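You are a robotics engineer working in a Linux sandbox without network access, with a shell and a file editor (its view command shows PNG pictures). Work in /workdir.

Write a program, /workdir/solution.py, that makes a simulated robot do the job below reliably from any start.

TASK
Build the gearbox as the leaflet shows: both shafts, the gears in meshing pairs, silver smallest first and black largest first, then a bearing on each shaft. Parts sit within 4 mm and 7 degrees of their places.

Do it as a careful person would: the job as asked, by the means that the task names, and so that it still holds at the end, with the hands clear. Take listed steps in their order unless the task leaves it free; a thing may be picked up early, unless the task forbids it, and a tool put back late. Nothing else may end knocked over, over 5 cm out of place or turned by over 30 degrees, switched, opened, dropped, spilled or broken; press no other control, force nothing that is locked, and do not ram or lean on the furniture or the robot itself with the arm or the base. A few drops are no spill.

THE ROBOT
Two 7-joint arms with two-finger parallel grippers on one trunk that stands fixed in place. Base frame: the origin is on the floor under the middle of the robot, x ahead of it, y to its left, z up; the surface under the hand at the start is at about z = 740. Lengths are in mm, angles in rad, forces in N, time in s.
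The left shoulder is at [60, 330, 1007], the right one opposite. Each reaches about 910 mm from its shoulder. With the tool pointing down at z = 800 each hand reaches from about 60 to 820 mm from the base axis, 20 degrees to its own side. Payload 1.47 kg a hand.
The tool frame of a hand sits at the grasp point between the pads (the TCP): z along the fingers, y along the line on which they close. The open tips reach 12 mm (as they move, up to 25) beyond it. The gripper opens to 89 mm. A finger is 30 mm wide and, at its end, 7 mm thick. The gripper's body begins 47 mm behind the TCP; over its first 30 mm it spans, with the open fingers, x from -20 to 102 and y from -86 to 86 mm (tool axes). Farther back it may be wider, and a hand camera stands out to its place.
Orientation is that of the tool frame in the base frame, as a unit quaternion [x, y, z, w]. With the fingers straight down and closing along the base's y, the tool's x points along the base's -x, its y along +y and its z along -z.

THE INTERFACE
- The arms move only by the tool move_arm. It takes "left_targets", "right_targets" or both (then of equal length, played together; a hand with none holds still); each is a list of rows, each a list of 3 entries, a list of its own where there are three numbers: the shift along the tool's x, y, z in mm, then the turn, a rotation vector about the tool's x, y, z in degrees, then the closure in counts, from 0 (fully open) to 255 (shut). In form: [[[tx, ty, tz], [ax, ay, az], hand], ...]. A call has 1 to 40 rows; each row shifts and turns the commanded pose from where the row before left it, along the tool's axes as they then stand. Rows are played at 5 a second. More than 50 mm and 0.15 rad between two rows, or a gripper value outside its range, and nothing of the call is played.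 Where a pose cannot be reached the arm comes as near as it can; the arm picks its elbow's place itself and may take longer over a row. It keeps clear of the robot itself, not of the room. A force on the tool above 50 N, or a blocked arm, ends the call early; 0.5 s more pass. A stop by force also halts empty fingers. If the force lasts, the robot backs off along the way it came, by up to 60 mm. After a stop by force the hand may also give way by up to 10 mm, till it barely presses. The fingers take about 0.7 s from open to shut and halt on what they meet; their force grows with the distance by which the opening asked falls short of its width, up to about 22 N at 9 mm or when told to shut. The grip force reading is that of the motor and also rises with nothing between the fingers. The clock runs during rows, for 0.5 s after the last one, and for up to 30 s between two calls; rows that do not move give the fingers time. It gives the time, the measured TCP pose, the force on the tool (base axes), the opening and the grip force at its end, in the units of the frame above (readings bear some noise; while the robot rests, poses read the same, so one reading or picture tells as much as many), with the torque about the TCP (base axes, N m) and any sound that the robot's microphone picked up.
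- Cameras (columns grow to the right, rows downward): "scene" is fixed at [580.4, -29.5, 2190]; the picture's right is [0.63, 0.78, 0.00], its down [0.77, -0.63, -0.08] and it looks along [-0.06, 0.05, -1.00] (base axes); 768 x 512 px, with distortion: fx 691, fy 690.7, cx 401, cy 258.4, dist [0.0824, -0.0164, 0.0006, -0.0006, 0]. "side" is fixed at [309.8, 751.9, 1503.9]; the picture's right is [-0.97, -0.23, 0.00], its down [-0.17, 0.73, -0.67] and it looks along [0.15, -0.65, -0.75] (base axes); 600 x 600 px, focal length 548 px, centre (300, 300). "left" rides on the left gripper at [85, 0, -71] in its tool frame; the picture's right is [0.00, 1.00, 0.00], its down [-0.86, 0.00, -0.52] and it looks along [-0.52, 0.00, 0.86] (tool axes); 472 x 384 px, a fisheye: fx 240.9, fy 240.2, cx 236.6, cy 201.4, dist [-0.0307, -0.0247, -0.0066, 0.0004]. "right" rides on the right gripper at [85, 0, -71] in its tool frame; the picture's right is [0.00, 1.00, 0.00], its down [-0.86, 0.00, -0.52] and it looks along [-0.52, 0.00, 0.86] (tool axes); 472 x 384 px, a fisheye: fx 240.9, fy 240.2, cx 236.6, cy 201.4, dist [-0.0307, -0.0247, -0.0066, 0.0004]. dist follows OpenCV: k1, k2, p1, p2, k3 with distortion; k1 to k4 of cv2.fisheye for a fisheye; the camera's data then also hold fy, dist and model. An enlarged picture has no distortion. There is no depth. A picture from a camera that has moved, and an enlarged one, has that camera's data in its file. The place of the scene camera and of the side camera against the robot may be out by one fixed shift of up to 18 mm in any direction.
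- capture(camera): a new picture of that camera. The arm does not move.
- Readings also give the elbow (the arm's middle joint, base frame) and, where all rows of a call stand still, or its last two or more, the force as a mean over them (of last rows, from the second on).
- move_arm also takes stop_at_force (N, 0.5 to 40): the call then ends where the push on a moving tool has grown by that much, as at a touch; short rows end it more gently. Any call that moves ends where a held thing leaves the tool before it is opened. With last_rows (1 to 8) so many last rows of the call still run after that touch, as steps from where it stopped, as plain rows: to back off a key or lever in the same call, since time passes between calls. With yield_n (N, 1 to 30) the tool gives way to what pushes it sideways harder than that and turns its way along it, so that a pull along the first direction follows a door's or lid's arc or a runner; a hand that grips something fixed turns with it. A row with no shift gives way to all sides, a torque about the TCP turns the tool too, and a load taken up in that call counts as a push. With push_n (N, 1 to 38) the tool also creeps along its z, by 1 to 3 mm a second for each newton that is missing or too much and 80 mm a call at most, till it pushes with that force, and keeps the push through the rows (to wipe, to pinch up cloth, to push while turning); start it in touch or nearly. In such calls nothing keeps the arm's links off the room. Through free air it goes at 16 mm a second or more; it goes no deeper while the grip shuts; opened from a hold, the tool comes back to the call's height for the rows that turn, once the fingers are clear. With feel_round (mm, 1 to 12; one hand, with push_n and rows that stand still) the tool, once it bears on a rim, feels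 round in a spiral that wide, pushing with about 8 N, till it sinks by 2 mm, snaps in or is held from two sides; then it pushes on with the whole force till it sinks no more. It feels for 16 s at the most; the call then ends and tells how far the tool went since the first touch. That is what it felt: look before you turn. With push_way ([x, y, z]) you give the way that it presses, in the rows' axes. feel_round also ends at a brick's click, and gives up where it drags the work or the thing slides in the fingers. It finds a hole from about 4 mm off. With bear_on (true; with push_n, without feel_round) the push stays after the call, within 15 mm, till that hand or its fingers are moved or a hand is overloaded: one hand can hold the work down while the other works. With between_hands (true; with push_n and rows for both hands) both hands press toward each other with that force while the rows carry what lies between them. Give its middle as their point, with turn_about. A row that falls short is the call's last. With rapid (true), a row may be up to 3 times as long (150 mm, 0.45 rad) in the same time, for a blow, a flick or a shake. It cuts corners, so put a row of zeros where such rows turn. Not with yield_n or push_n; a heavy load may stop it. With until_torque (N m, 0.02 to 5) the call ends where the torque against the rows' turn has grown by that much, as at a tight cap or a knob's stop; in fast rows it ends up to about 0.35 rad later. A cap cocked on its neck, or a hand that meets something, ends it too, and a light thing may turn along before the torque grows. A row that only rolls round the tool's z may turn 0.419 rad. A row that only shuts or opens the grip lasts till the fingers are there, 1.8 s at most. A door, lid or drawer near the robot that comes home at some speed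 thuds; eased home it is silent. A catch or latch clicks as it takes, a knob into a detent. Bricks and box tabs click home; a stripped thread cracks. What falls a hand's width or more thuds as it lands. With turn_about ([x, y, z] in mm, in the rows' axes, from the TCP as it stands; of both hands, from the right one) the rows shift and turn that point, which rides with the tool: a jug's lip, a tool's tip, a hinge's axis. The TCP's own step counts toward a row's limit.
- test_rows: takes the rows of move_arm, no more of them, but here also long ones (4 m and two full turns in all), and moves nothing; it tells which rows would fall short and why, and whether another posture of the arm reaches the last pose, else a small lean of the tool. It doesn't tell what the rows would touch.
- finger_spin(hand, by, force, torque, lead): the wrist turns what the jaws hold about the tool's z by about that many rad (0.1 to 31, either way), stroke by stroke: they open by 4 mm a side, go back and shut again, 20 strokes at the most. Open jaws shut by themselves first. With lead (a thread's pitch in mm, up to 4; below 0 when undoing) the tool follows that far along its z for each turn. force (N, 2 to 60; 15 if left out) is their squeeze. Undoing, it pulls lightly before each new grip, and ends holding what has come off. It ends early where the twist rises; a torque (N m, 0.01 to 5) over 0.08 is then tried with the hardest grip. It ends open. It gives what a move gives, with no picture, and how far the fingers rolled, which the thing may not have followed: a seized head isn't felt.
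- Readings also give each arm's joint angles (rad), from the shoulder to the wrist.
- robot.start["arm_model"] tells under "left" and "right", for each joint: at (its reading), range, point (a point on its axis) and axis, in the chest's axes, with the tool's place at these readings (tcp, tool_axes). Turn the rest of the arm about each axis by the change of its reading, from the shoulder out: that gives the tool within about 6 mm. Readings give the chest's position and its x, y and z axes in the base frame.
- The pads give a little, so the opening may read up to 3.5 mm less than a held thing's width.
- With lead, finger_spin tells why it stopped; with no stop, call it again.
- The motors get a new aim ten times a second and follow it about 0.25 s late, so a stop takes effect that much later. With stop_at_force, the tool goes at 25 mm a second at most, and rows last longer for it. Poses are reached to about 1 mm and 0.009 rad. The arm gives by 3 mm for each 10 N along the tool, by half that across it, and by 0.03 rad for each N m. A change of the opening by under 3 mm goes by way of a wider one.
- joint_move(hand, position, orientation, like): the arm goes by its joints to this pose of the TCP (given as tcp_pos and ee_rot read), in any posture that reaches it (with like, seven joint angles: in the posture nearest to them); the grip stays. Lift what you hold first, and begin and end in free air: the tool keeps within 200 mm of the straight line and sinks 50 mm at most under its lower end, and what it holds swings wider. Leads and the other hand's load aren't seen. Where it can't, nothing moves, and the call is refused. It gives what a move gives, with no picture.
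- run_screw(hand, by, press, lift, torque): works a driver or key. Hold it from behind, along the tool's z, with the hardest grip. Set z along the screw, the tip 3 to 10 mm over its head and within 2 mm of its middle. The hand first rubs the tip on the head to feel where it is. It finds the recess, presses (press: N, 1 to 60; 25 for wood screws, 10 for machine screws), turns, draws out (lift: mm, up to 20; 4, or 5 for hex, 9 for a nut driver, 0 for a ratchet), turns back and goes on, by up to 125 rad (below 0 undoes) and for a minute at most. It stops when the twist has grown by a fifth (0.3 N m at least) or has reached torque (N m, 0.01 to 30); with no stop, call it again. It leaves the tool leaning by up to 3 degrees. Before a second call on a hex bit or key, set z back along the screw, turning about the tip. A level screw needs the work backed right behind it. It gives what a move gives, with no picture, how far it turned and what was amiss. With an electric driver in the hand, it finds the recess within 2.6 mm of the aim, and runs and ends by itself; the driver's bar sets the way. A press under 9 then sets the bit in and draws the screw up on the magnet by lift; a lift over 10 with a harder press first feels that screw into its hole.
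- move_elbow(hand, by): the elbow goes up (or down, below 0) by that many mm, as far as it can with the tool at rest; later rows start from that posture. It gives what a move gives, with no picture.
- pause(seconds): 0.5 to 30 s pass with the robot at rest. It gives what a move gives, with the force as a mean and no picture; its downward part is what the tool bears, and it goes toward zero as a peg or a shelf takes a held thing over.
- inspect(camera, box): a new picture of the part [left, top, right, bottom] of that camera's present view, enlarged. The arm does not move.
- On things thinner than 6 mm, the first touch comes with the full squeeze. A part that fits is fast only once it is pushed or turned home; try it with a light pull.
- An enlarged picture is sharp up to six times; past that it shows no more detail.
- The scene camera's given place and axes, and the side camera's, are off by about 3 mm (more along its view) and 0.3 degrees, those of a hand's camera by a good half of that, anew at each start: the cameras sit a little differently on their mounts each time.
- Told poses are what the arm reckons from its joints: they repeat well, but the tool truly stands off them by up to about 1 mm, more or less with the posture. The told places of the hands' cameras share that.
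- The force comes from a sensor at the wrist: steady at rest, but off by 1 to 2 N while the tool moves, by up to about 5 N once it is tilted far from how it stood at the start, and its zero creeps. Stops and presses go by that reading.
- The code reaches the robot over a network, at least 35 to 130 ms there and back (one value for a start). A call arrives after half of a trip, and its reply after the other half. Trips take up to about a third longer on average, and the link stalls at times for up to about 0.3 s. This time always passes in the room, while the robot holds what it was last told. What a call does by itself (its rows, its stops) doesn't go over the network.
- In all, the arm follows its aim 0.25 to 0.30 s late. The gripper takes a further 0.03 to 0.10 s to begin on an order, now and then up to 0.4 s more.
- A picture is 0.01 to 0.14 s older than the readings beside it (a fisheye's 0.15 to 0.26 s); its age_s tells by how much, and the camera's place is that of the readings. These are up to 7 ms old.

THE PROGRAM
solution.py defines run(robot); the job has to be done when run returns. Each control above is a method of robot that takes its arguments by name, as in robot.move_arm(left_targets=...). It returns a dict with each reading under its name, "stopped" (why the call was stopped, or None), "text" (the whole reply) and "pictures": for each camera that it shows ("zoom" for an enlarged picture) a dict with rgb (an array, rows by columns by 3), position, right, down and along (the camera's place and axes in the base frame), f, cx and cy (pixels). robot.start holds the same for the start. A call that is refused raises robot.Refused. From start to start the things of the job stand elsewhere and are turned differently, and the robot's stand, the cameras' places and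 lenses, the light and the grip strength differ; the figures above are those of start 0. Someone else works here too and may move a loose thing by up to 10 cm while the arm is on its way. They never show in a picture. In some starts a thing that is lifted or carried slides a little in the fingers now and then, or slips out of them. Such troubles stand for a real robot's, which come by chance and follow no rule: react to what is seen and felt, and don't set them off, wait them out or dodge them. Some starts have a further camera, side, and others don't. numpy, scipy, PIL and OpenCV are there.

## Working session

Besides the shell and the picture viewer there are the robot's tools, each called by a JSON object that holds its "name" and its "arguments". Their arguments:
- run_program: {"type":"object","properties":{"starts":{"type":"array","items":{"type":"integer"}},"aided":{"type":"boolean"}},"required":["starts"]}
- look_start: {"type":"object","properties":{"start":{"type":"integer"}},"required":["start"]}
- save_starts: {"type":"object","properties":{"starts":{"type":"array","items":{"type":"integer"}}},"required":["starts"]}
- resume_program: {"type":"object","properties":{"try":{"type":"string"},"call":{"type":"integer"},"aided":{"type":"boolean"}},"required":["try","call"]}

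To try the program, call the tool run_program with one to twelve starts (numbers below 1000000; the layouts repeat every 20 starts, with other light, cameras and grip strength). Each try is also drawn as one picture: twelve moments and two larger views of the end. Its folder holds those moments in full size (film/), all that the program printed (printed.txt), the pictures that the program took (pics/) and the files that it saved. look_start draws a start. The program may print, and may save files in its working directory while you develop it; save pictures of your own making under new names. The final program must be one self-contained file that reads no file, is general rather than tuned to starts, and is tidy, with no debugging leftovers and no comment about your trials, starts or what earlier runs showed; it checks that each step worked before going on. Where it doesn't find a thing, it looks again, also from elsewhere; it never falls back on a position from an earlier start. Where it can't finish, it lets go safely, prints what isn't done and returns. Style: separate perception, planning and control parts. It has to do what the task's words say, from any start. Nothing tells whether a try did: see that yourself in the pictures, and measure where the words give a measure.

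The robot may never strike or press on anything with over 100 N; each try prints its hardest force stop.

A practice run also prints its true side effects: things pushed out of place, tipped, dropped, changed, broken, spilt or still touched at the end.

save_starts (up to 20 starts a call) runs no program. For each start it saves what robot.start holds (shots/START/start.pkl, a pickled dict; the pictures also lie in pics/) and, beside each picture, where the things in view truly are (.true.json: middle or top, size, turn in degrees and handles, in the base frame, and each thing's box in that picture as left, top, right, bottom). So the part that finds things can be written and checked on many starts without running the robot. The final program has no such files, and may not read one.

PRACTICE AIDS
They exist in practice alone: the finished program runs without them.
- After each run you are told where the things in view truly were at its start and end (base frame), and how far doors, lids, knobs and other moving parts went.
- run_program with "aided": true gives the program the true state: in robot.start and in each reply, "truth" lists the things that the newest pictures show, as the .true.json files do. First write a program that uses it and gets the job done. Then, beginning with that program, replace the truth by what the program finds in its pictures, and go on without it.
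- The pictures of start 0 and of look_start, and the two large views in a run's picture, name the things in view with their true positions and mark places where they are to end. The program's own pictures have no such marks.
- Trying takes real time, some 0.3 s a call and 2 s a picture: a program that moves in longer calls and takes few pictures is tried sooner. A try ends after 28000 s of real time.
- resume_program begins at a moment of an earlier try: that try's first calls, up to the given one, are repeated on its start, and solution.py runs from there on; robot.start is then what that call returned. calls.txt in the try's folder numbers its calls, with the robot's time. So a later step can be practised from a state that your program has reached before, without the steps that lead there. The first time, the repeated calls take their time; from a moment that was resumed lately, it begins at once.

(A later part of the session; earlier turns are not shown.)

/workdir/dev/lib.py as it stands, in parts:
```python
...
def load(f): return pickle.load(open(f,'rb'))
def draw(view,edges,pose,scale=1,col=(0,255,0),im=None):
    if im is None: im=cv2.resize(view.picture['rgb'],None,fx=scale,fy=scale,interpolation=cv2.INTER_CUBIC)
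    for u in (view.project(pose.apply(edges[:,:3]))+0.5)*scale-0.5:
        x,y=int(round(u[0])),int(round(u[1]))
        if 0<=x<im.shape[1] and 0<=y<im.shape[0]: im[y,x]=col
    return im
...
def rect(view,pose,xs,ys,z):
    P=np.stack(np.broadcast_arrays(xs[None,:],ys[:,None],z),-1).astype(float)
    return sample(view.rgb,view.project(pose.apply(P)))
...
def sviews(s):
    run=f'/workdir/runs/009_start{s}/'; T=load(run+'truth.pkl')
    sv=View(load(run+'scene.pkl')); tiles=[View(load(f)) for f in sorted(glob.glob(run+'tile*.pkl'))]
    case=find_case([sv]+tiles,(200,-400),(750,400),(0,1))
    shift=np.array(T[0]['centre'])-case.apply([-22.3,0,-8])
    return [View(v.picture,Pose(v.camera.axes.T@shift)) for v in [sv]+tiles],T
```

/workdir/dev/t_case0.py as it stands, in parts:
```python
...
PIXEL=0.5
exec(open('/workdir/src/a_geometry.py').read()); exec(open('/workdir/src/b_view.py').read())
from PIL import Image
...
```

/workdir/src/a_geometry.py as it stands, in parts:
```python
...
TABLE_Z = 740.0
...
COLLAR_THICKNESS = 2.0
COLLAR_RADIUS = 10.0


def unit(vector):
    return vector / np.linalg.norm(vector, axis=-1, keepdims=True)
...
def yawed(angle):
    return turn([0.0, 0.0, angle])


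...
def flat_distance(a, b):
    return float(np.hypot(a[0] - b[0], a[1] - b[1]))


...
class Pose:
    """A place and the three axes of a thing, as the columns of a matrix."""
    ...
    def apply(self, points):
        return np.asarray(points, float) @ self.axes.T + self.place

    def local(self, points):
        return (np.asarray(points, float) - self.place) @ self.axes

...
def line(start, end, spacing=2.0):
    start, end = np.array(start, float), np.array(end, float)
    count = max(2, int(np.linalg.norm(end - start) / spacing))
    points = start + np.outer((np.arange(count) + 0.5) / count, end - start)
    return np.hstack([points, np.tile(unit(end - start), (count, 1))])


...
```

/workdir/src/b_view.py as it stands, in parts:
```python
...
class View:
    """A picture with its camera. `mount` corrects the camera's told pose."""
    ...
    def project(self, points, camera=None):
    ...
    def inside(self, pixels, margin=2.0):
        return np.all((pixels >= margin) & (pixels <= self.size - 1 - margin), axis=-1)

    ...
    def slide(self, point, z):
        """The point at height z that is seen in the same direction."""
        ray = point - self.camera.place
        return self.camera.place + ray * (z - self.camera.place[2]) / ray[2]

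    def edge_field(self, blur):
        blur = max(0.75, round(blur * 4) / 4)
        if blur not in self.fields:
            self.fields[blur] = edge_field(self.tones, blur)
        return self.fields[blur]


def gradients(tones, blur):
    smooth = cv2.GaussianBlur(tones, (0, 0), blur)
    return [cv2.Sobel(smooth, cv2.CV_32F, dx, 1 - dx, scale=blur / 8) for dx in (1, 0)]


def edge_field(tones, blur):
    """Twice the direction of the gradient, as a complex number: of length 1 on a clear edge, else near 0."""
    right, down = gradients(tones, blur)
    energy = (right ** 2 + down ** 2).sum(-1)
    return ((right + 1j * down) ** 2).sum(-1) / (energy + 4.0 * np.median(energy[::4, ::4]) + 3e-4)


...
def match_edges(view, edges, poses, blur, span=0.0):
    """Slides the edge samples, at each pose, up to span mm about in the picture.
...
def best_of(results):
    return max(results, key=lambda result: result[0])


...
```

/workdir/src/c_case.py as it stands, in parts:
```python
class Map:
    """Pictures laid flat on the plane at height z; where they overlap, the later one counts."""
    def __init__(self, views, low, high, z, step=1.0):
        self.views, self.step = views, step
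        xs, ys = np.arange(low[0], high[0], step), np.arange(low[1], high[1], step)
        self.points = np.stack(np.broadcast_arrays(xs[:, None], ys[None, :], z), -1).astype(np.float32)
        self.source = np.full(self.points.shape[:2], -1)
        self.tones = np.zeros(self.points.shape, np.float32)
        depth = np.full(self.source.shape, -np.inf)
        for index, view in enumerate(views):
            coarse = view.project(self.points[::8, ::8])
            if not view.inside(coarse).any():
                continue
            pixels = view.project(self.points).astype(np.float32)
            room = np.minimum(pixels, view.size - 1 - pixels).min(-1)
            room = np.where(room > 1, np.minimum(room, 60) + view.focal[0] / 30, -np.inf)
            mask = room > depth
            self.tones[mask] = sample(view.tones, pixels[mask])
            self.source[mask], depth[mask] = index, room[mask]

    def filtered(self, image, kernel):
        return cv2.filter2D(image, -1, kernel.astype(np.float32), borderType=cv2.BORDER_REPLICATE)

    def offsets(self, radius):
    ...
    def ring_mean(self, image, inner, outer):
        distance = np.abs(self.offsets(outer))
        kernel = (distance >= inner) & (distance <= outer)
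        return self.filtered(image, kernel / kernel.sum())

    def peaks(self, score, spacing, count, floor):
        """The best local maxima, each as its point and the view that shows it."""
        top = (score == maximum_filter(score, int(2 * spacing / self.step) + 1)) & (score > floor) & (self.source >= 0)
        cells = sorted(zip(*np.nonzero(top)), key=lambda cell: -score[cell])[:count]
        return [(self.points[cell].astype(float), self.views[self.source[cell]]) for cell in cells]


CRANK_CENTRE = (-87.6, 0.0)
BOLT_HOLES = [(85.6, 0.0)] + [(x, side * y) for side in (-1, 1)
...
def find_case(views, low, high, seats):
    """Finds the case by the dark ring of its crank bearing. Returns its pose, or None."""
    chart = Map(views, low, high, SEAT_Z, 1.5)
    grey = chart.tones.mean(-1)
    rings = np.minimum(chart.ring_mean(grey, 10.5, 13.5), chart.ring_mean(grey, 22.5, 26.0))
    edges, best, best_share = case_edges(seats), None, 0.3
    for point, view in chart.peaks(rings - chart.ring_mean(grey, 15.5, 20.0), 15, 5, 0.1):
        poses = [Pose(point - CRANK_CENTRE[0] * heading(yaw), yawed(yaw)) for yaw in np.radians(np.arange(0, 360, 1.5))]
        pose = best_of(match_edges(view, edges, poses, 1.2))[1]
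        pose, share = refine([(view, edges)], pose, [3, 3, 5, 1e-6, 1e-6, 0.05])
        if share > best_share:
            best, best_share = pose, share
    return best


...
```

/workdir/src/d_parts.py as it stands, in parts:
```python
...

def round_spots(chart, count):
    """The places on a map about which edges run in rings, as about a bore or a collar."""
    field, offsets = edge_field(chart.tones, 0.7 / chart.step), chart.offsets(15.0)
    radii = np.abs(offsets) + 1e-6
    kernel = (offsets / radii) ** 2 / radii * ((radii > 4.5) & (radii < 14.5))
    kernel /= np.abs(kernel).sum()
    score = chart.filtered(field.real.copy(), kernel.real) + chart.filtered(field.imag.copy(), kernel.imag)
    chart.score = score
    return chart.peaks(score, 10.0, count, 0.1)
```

View /tmp/m.png

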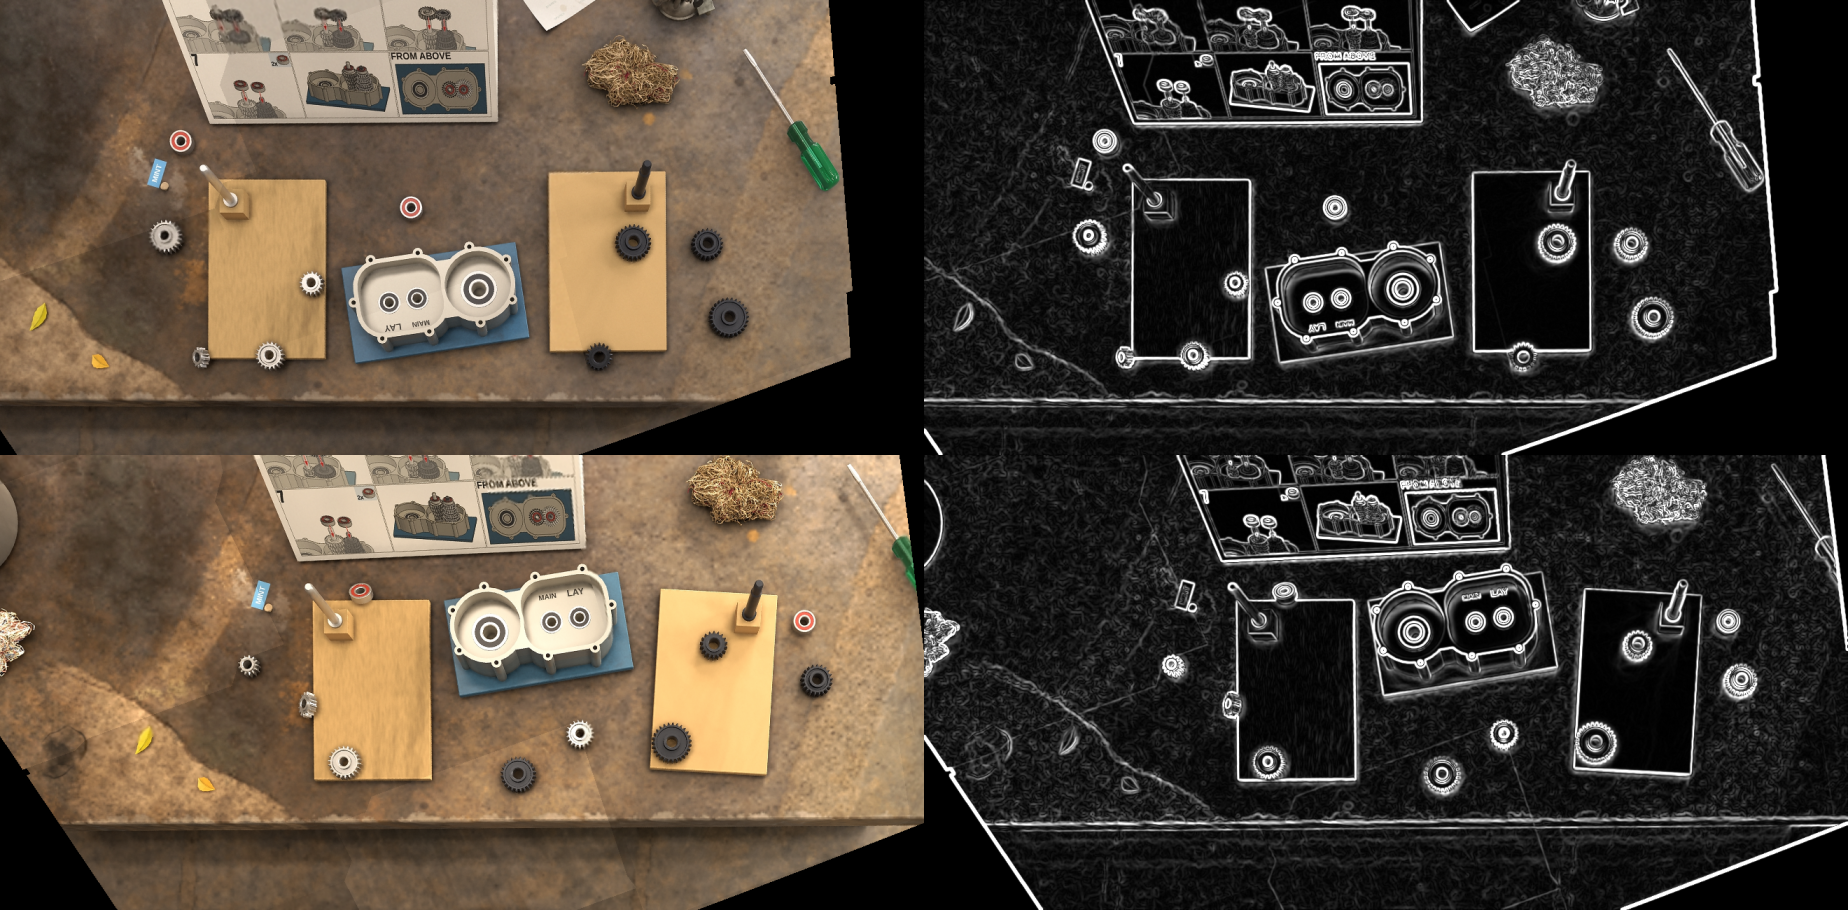

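```bash
cd /workdir; python3 - <<'E'
p='src/d_parts.py'; s=open(p).read()
s=s[:s.index('def round_spots(')]+'''def find_spots(chart, count):
    """Small lone things on a map: for each its point, its view and how well it is ringed, as a bore is."""
    field, offsets = edge_field(chart.tones, 0.7 / chart.step), chart.offsets(15.0)
    radii = np.abs(offsets) + 1e-6
    kernel = (offsets / radii) ** 2 / radii * ((radii > 4.5) & (radii < 14.5))
    kernel /= np.abs(kernel).sum()
    ringed = chart.filtered(field.real.copy(), kernel.real) + chart.filtered(field.imag.copy(), kernel.imag)
    clear = field / (np.abs(field) + 1e-6) * chart.rough()
    straight = np.hypot(chart.ring_mean(clear.real.copy(), 0, 13), chart.ring_mean(clear.imag.copy(), 0, 13))
    busy = chart.ring_mean(np.abs(clear), 0, 13) - straight
    score = np.maximum(ringed, 0.0) + busy - 1.5 * chart.ring_mean(busy, 40, 50)
    chart.score = score
    return [(chart.points[cell].astype(float), chart.view_at(cell), float(ringed[cell]), float(score[cell]))
            for cell in chart.peaks(score, 14.0, count, 0.3)]


LEAFLET_WIDTH = 420.0


def find_leaflet(views, low, high):
    """The middle of the standing leaflet's foot, x the way that it leans back; None if none is seen."""
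    chart = Map(views, low, high, TABLE_Z, 4.0)
    whiteness, offsets, found = chart.tones.min(-1), chart.offsets(LEAFLET_WIDTH / 2 + 40.0), []
    for yaw in np.radians(np.arange(-70, 71, 2)):
        turned = offsets * np.exp(1j * yaw)
        aside, back = np.abs(turned.real) - LEAFLET_WIDTH / 2, turned.imag
        sheet = (aside < 0) & (back > 0) & (back < 30)
        around = (aside < 30) & (back > -20) & (back < 30) & ~sheet
        score = chart.filtered(whiteness, sheet / sheet.sum() - around / around.sum())
        found += [(score[cell], Pose(chart.points[cell].astype(float), yawed(-yaw))) for cell in chart.peaks(score, 8, 1, 0.3)]
    return best_of(found)[1] if found else None
'''
open(p,'w').write(s)
p='src/c_case.py'; s=open(p).read()
a=s.index('    def peaks('); b=s.index('CRANK_CENTRE = ')
s=s[:a]+'''    def rough(self):
        """1 where a sharp edge runs, 0 on plain wood or on the table."""
        blur = max(0.7, 0.7 / self.step)
        slope = np.sqrt(sum((part ** 2).sum(-1) for part in gradients(self.tones, blur)))
        return np.clip(slope / 0.05 - 1.0, 0.0, 1.0)

    def peaks(self, score, spacing, count, floor):
        """The cells of the best local maxima."""
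        top = (score == maximum_filter(score, int(2 * spacing / self.step) + 1)) & (score > floor) & (self.source >= 0)
        return sorted(zip(*np.nonzero(top)), key=lambda cell: -score[cell])[:count]

    def view_at(self, cell):
        return self.views[self.source[cell]]


'''+s[b:]
s=s.replace('''    for point, view in chart.peaks(rings - chart.ring_mean(grey, 15.5, 20.0), 15, 5, 0.1):
''','''    for cell in chart.peaks(rings - chart.ring_mean(grey, 15.5, 20.0), 15, 5, 0.1):
        point, view = chart.points[cell].astype(float), chart.view_at(cell)
''')
open(p,'w').write(s)
E
cat > dev/t_cand.py <<'E'
exec(open('/workdir/dev/lib.py').read())
for s in (2,6,8,11,14,19):
    vs,T=sviews(s); c=np.array(T[0]['centre'])
    ch=Map(vs,(170,-700),(820,620),760.)
    sp=[x for x in find_spots(ch,80) if flat_distance(x[0],c)>100]
    lf=find_leaflet(vs[:1],(400,-600),(1100,600))
    print(s,len(sp),'leaflet',lf.place,np.degrees(lf.yaw),[ (t['centre'],t['yaw']) for t in T if 'leaflet' in t['name']])
    used=set(); out=[]
    for t in T[1:13]:
        P=np.array(t['centre']); 
        if 'shaft' in t['name']: P[2]=773
        d=[flat_distance(v.slide(p,P[2]+5*('shaft' not in t['name'])),P) for p,v,_,_ in sp]; k=int(np.argmin(d)); used.add(k)
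        out.append('%s%s r%d d%.0f %.2f/%.2f'%(t['name'][:3],'*'*(t['tilt']>0),k,d[k],sp[k][2],sp[k][3]))
    print('  ',' | '.join(out))
    print('   others',[(int(p[0]),int(p[1]),round(r,2),round(q,2)) for k,(p,v,r,q) in enumerate(sp) if k not in used][:8])
E
python3 dev/t_cand.py
```

```text
2 66 leaflet [852. 408. 740.] 68.0 []
   mai r17 d3 0.37/0.71 | sma* r9 d5 0.17/0.95 | sma r5 d1 0.65/1.15 | lar r2 d2 0.72/1.34 | lar r7 d3 0.62/1.08 | bal r1 d4 0.89/1.57 | lay r15 d4 0.42/0.74 | lar r4 d4 0.59/1.20 | lar r6 d3 0.60/1.12 | sma r3 d1 0.74/1.34 | sma* r12 d2 0.45/0.79 | bal r0 d2 0.88/1.61
   others [(691, 19, 0.68, 1.0), (692, -24, 0.37, 0.83), (693, -43, 0.33, 0.81), (462, 371, 0.25, 0.77), (802, 11, 0.26, 0.76), (736, 215, 0.39, 0.73), (696, 252, 0.37, 0.7), (557, -563, 0.2, 0.69)]
6 70 leaflet [1040.  572.  740.] -70.0 [([701.0, 96.0, 873.0], -98.0)]
   mai r18 d3 0.34/0.62 | sma r3 d2 0.43/1.25 | sma r6 d4 0.61/1.09 | lar* r2 d5 0.68/1.27 | lar r9 d4 0.59/1.00 | bal* r1 d2 0.84/1.50 | lay r14 d2 0.38/0.70 | lar* r4 d2 0.62/1.19 | lar r7 d1 0.59/1.09 | sma r5 d1 0.66/1.18 | sma r8 d2 0.49/1.00 | bal r0 d2 0.86/1.59
   others [(623, 4, 0.64, 0.86), (617, -39, 0.38, 0.77), (797, -65, 0.29, 0.76), (615, -57, 0.36, 0.71), (785, -425, 0.23, 0.65), (650, 243, 0.14, 0.63), (694, -41, 0.26, 0.63), (731, -109, 0.34, 0.62)]
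8 69 leaflet [740. 224. 740.] 59.99999999999999 [([752.0, -32.0, 873.0], -85.0)]
   mai r19 d3 0.33/0.64 | sma r3 d1 0.52/1.31 | sma* r7 d4 0.66/1.05 | lar r1 d4 0.76/1.37 | lar r8 d2 0.59/1.01 | bal* r2 d4 0.77/1.32 | lay r17 d3 0.38/0.68 | lar r6 d5 0.57/1.08 | lar r4 d5 0.63/1.12 | sma r5 d4 0.66/1.12 | sma r11 d5 0.47/0.79 | bal* r0 d2 0.86/1.43
   others [(697, -138, 0.66, 0.88), (229, -150, 0.38, 0.84), (700, -182, 0.39, 0.78), (546, 595, 0.18, 0.75), (702, -200, 0.33, 0.69), (776, -153, 0.29, 0.68), (590, 240, 0.26, 0.68), (491, -12, 0.31, 0.66)]
11 60 leaflet [1020.  -60.  740.] 70.0 []
   mai r19 d3 0.34/0.63 | sma r3 d4 0.43/1.16 | sma* r9 d14 0.29/0.95 | lar r2 d2 0.62/1.22 | lar r8 d4 0.56/0.98 | bal* r4 d2 0.66/1.15 | lay r14 d2 0.44/0.74 | lar r6 d0 0.54/1.05 | lar r5 d2 0.59/1.14 | sma r1 d5 0.75/1.41 | sma r10 d3 0.51/0.95 | bal r0 d3 0.87/1.62
   others [(728, -105, 0.69, 1.04), (731, -148, 0.38, 0.86), (732, -168, 0.29, 0.78), (766, 92, 0.41, 0.76), (727, 150, 0.34, 0.7), (723, 129, 0.34, 0.7), (582, 601, 0.12, 0.67), (631, 244, 0.25, 0.64)]
14 57 leaflet [752. 252. 740.] 20.0 []
   mai r27 d3 0.30/0.52 | sma* r9 d4 0.23/0.87 | sma* r7 d1 0.51/0.96 | lar r3 d2 0.70/1.22 | lar r8 d1 0.54/0.88 | bal r1 d2 0.83/1.41 | lay r11 d2 0.36/0.70 | lar r2 d3 0.67/1.29 | lar r6 d3 0.60/1.09 | sma r4 d2 0.63/1.14 | sma r5 d3 0.59/1.13 | bal r0 d0 0.89/1.59
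   others [(745, -432, 0.1, 0.71), (757, -378, 0.15, 0.66), (390, 599, 0.39, 0.64), (737, -396, 0.14, 0.61), (741, -358, 0.11, 0.61), (614, -667, 0.2, 0.6), (616, 63, 0.24, 0.58), (259, 57, 0.33, 0.58)]
19 69 leaflet [ 648. -548.  740.] -70.0 [([745.0, 92.0, 873.0], -90.0)]
   mai r27 d2 0.29/0.46 | sma r3 d0 0.50/1.10 | sma r6 d1 0.57/0.94 | lar* r4 d2 0.66/1.06 | lar r9 d1 0.50/0.84 | bal r0 d2 0.85/1.58 | lay r7 d2 0.36/0.89 | lar r5 d1 0.54/0.97 | lar r8 d1 0.50/0.89 | sma r2 d1 0.64/1.19 | sma r11 d0 0.52/0.78 | bal* r1 d1 0.77/1.31
   others [(209, -305, 0.42, 0.79), (592, 341, 0.25, 0.63), (685, -350, 0.25, 0.57), (215, -63, 0.29, 0.57), (570, 347, 0.26, 0.56), (688, -385, 0.14, 0.52), (318, -289, 0.08, 0.51), (713, -389, 0.14, 0.51)]
```

```bash
cd /workdir; python3 - <<'E'
p='src/d_parts.py'; s=open(p).read()
s=s.replace('yawed(-yaw)','yawed(yaw)')
open(p,'w').write(s)
p='src/c_case.py'; s=open(p).read()
s=s.replace('''            self.source[mask], depth[mask] = index, room[mask]
''','''            self.source[mask], depth[mask] = index, room[mask]
        seen = self.source >= 0
        if seen.any():
            self.tones[~seen] = np.median(self.tones[seen], axis=0)
''')
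s=s.replace('''            coarse = view.project(self.points[::8, ::8])
            if not view.inside(coarse).any():
                continue
''','')
open(p,'w').write(s)
E
cat > /tmp/t.py <<'E'
exec(open('/workdir/dev/lib.py').read())
TR=json.load(open('dev/truth.json'))
ims=[]
for s in range(20):
    st=load(f'shots/{s}/start.pkl'); v=View(st['pictures']['scene'])
    t0=time.time(); lf=find_leaflet([v],(400,-600),(1000,600))
    T=TR[str(s)] if isinstance(TR,dict) else TR[s]
    T=list(T.values()) if isinstance(T,dict) else T
    L=[t for t in T if 'leaflet' in t['name']]
    print(s,lf.place,np.degrees(lf.yaw),[(lf.local(t['centre']),t['yaw']+90) for t in L],'%.1f'%(time.time()-t0))
    e=np.vstack([line((0,-210,0),(0,210,0),.5),line((0,-210,0),(153,-210,265),.5),line((0,210,0),(153,210,265),.5),line((153,-210,265),(153,210,265),.5)])
    ims.append(cv2.resize(draw(v,e,lf,col=(255,0,0)),None,fx=.5,fy=.5,interpolation=cv2.INTER_AREA))
sheet(ims,5)
E
python3 /tmp/t.py
```

```text
0 [972. -32. 740.] -56.0 [] 0.2
1 [524. 548. 740.] 8.0 [] 0.2
2 [840. 404. 740.] -68.0 [] 0.2
3 [596. 244. 740.] -4.0 [] 0.2
4 [668. 160. 740.] -4.0 [] 0.2
5 [516. 556. 740.] 8.0 [(array([ 117.14, -452.71,  133.  ]), -1.0)] 0.2
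6 [500. 304. 740.] -25.999999999999996 [(array([271.84, -98.84, 133.  ]), -8.0)] 0.2
7 [668. 596. 740.] -2.0 [] 0.2
8 [548. 456. 740.] -42.0 [(array([ 478.14, -226.15,  133.  ]), 5.0)] 0.2
9 [ 852. -312.  740.] 32.0 [] 0.2
10 [ 776. -304.  740.] 32.0 [(array([104.49, 323.84, 133.  ]), 0.0)] 0.2
11 [640. 596. 740.] -2.0 [] 0.2
12 [648. 560. 740.] -28.0 [] 0.2
13 [ 884. -136.  740.] 29.999999999999996 [] 0.2
14 [720.  64. 740.] 0.0 [] 0.2
15 [568. 224. 740.] 0.0 [] 0.2
16 [496. 228. 740.] -22.0 [(array([217.62, 112.73, 133.  ]), 0.0)] 0.2
17 [460. 560. 740.] -10.0 [] 0.2
18 [528. 528. 740.] 36.0 [] 0.2
19 [772. 420. 740.] -50.0 [(array([ 233.91, -231.52,  133.  ]), 0.0)] 0.2
```

View /tmp/m.png

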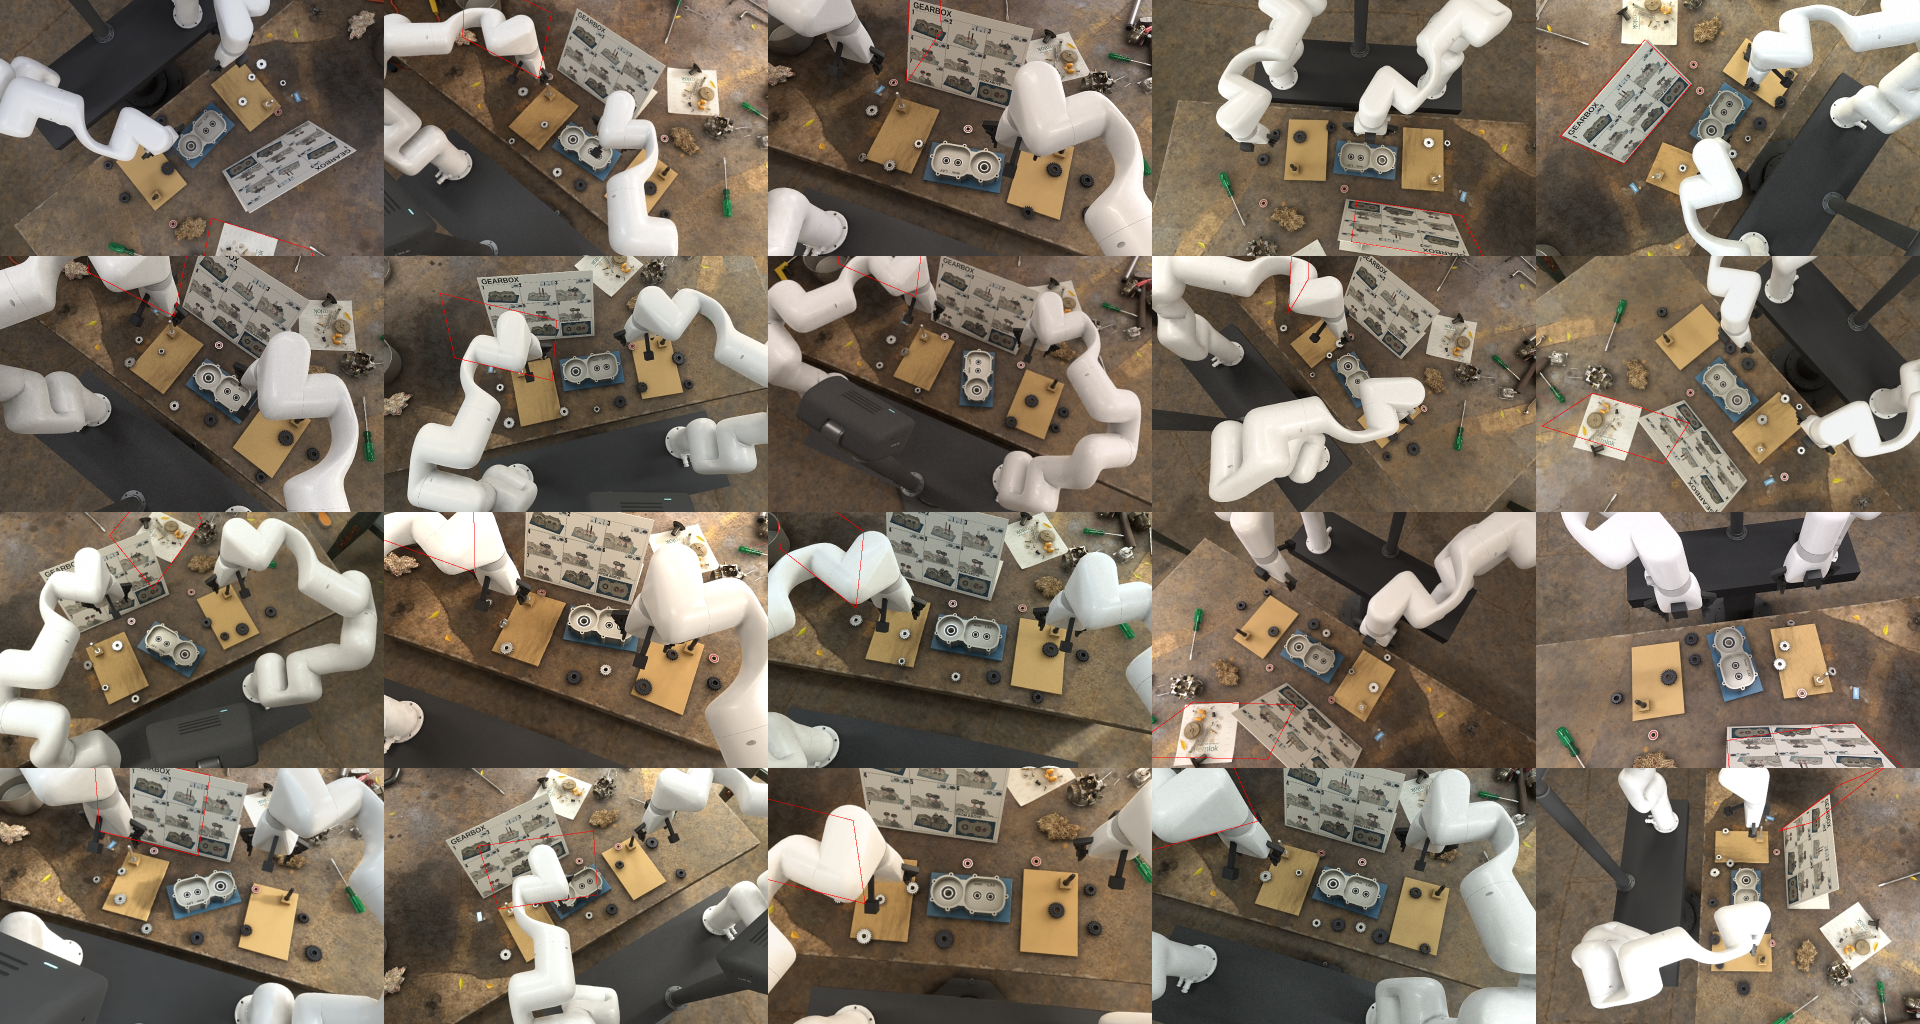

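```bash
cd /workdir; cat > /tmp/t.py <<'E'
exec(open('/workdir/dev/lib.py').read())
ims=[]
for s,c,y in ((6,(701,96),-8),(8,(752,-32),5),(19,(745,92),0)):
    vs,T=sviews(s); v=vs[0]
    lf=Pose(np.array([c[0],c[1],740.]),yawed(np.radians(y))); lf=Pose(lf.apply([-96,0,0]),lf.axes)
    face=lf*Pose(np.zeros(3),np.column_stack([[0,-1,0],[-.5,0,-.866],[.866,0,-.5]]))
    im=rect(v,face,np.arange(-260,260.),np.arange(-340,40.),0).astype(np.uint8).copy()
    for k in range(0,520,20): im[:6+6*(k%100==60),k]=(255,0,0)
    for k in range(0,380,20): im[k,:6+6*(k%100==40)]=(255,0,0)
    ims.append(im)
sheet(ims,3)
E
python3 /tmp/t.py
```

```text
(no output)
```

View /tmp/m.png

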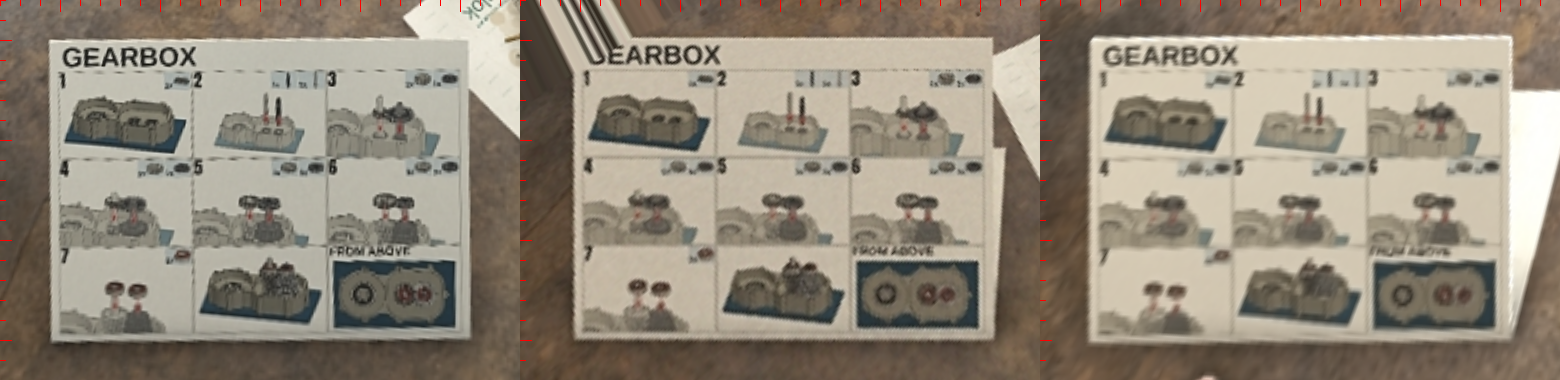

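```bash
cd /workdir; python3 - <<'E'
p='src/d_parts.py'; s=open(p).read()
s=s[:s.index('LEAFLET_WIDTH = 420.0')]+'''def find_leaflet(view, low, high):
    """The middle of the standing leaflet's foot, with x the way that it leans; None if it isn't seen."""
    chart = Map([view], low, high, TABLE_Z, 3.0)
    field, offsets, feet = edge_field(chart.tones, 1.0), chart.offsets(LEAFLET_HALF_WIDTH + 60.0), []
    for yaw in np.radians(np.arange(-80, 81, 1.5)):
        turned = offsets * np.exp(1j * yaw)
        foot = (np.abs(turned.imag) < 3.0) * np.sign(LEAFLET_HALF_WIDTH - np.abs(turned.real))
        score = chart.filtered(-(field * np.exp(2j * yaw)).real.astype(np.float32), foot / np.abs(foot).sum())
        feet += [(score[cell], Pose(chart.points[cell].astype(float), yawed(yaw))) for cell in chart.peaks(score, 30, 2, 0.15)]
    corners = [(x, side * LEAFLET_HALF_WIDTH, z) for x, z, side in
               ((0.0, 0.0, -1), (0.0, 0.0, 1), (*LEAFLET_TOP, 1), (*LEAFLET_TOP, -1))]
    outline = np.vstack([line(corners[index - 1], corners[index], 8.0) for index in range(4)])
    matches = [match_edges(view, outline, [pose], 2.5, 25.0)[0] for _, pose in sorted(feet, key=lambda foot: -foot[0])[:30]]
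    score, pose = best_of(matches + [(0.3, None)])
    print(score)
    return pose and Pose(view.slide(pose.place, TABLE_Z), pose.axes)
'''
open(p,'w').write(s)
p='src/a_geometry.py'; s=open(p).read()
s=s.replace('COLLAR_RADIUS = 10.0\n','COLLAR_RADIUS = 10.0\nLEAFLET_HALF_WIDTH = 210.0\nLEAFLET_TOP = (151.0, 262.0)\n')
open(p,'w').write(s)
E
cat > /tmp/t.py <<'E'
exec(open('/workdir/dev/lib.py').read())
TR=json.load(open('dev/truth.json'))
ims=[]
for s in range(20):
    st=load(f'shots/{s}/start.pkl'); v=View(st['pictures']['scene'])
    t0=time.time(); lf=find_leaflet(v,(400,-600),(1000,600))
    if lf is None: ims.append(cv2.resize(v.picture['rgb'],None,fx=.4,fy=.4)); continue
    e=np.vstack([line((0,-210,0),(0,210,0),.5),line((0,-210,0),(153,-210,265),.5),line((0,210,0),(153,210,265),.5),line((153,-210,265),(153,210,265),.5)])
    im=draw(v,e,lf,col=(255,0,0)); m=cv2.dilate((im[...,0]==255)&(im[...,1]==0)*np.uint8(1),np.ones((3,3))) if 0 else cv2.dilate(((im[...,0]==255)&(im[...,1]==0)).astype(np.uint8),np.ones((3,3))); im[m>0]=(255,0,0)
    ims.append(cv2.resize(im,None,fx=.4,fy=.4,interpolation=cv2.INTER_AREA))
print(time.time()-t0)
sheet(ims,5)
E
python3 /tmp/t.py | cut -c1-4 | xargs
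```

```text
0.84 0.34 0.69 0.84 0.90 0.57 0.33 0.70 0.56 0.87 0.66 0.64 0.47 0.68 0.59 0.42 0.3 0.43 0.62 0.83 0.61
```

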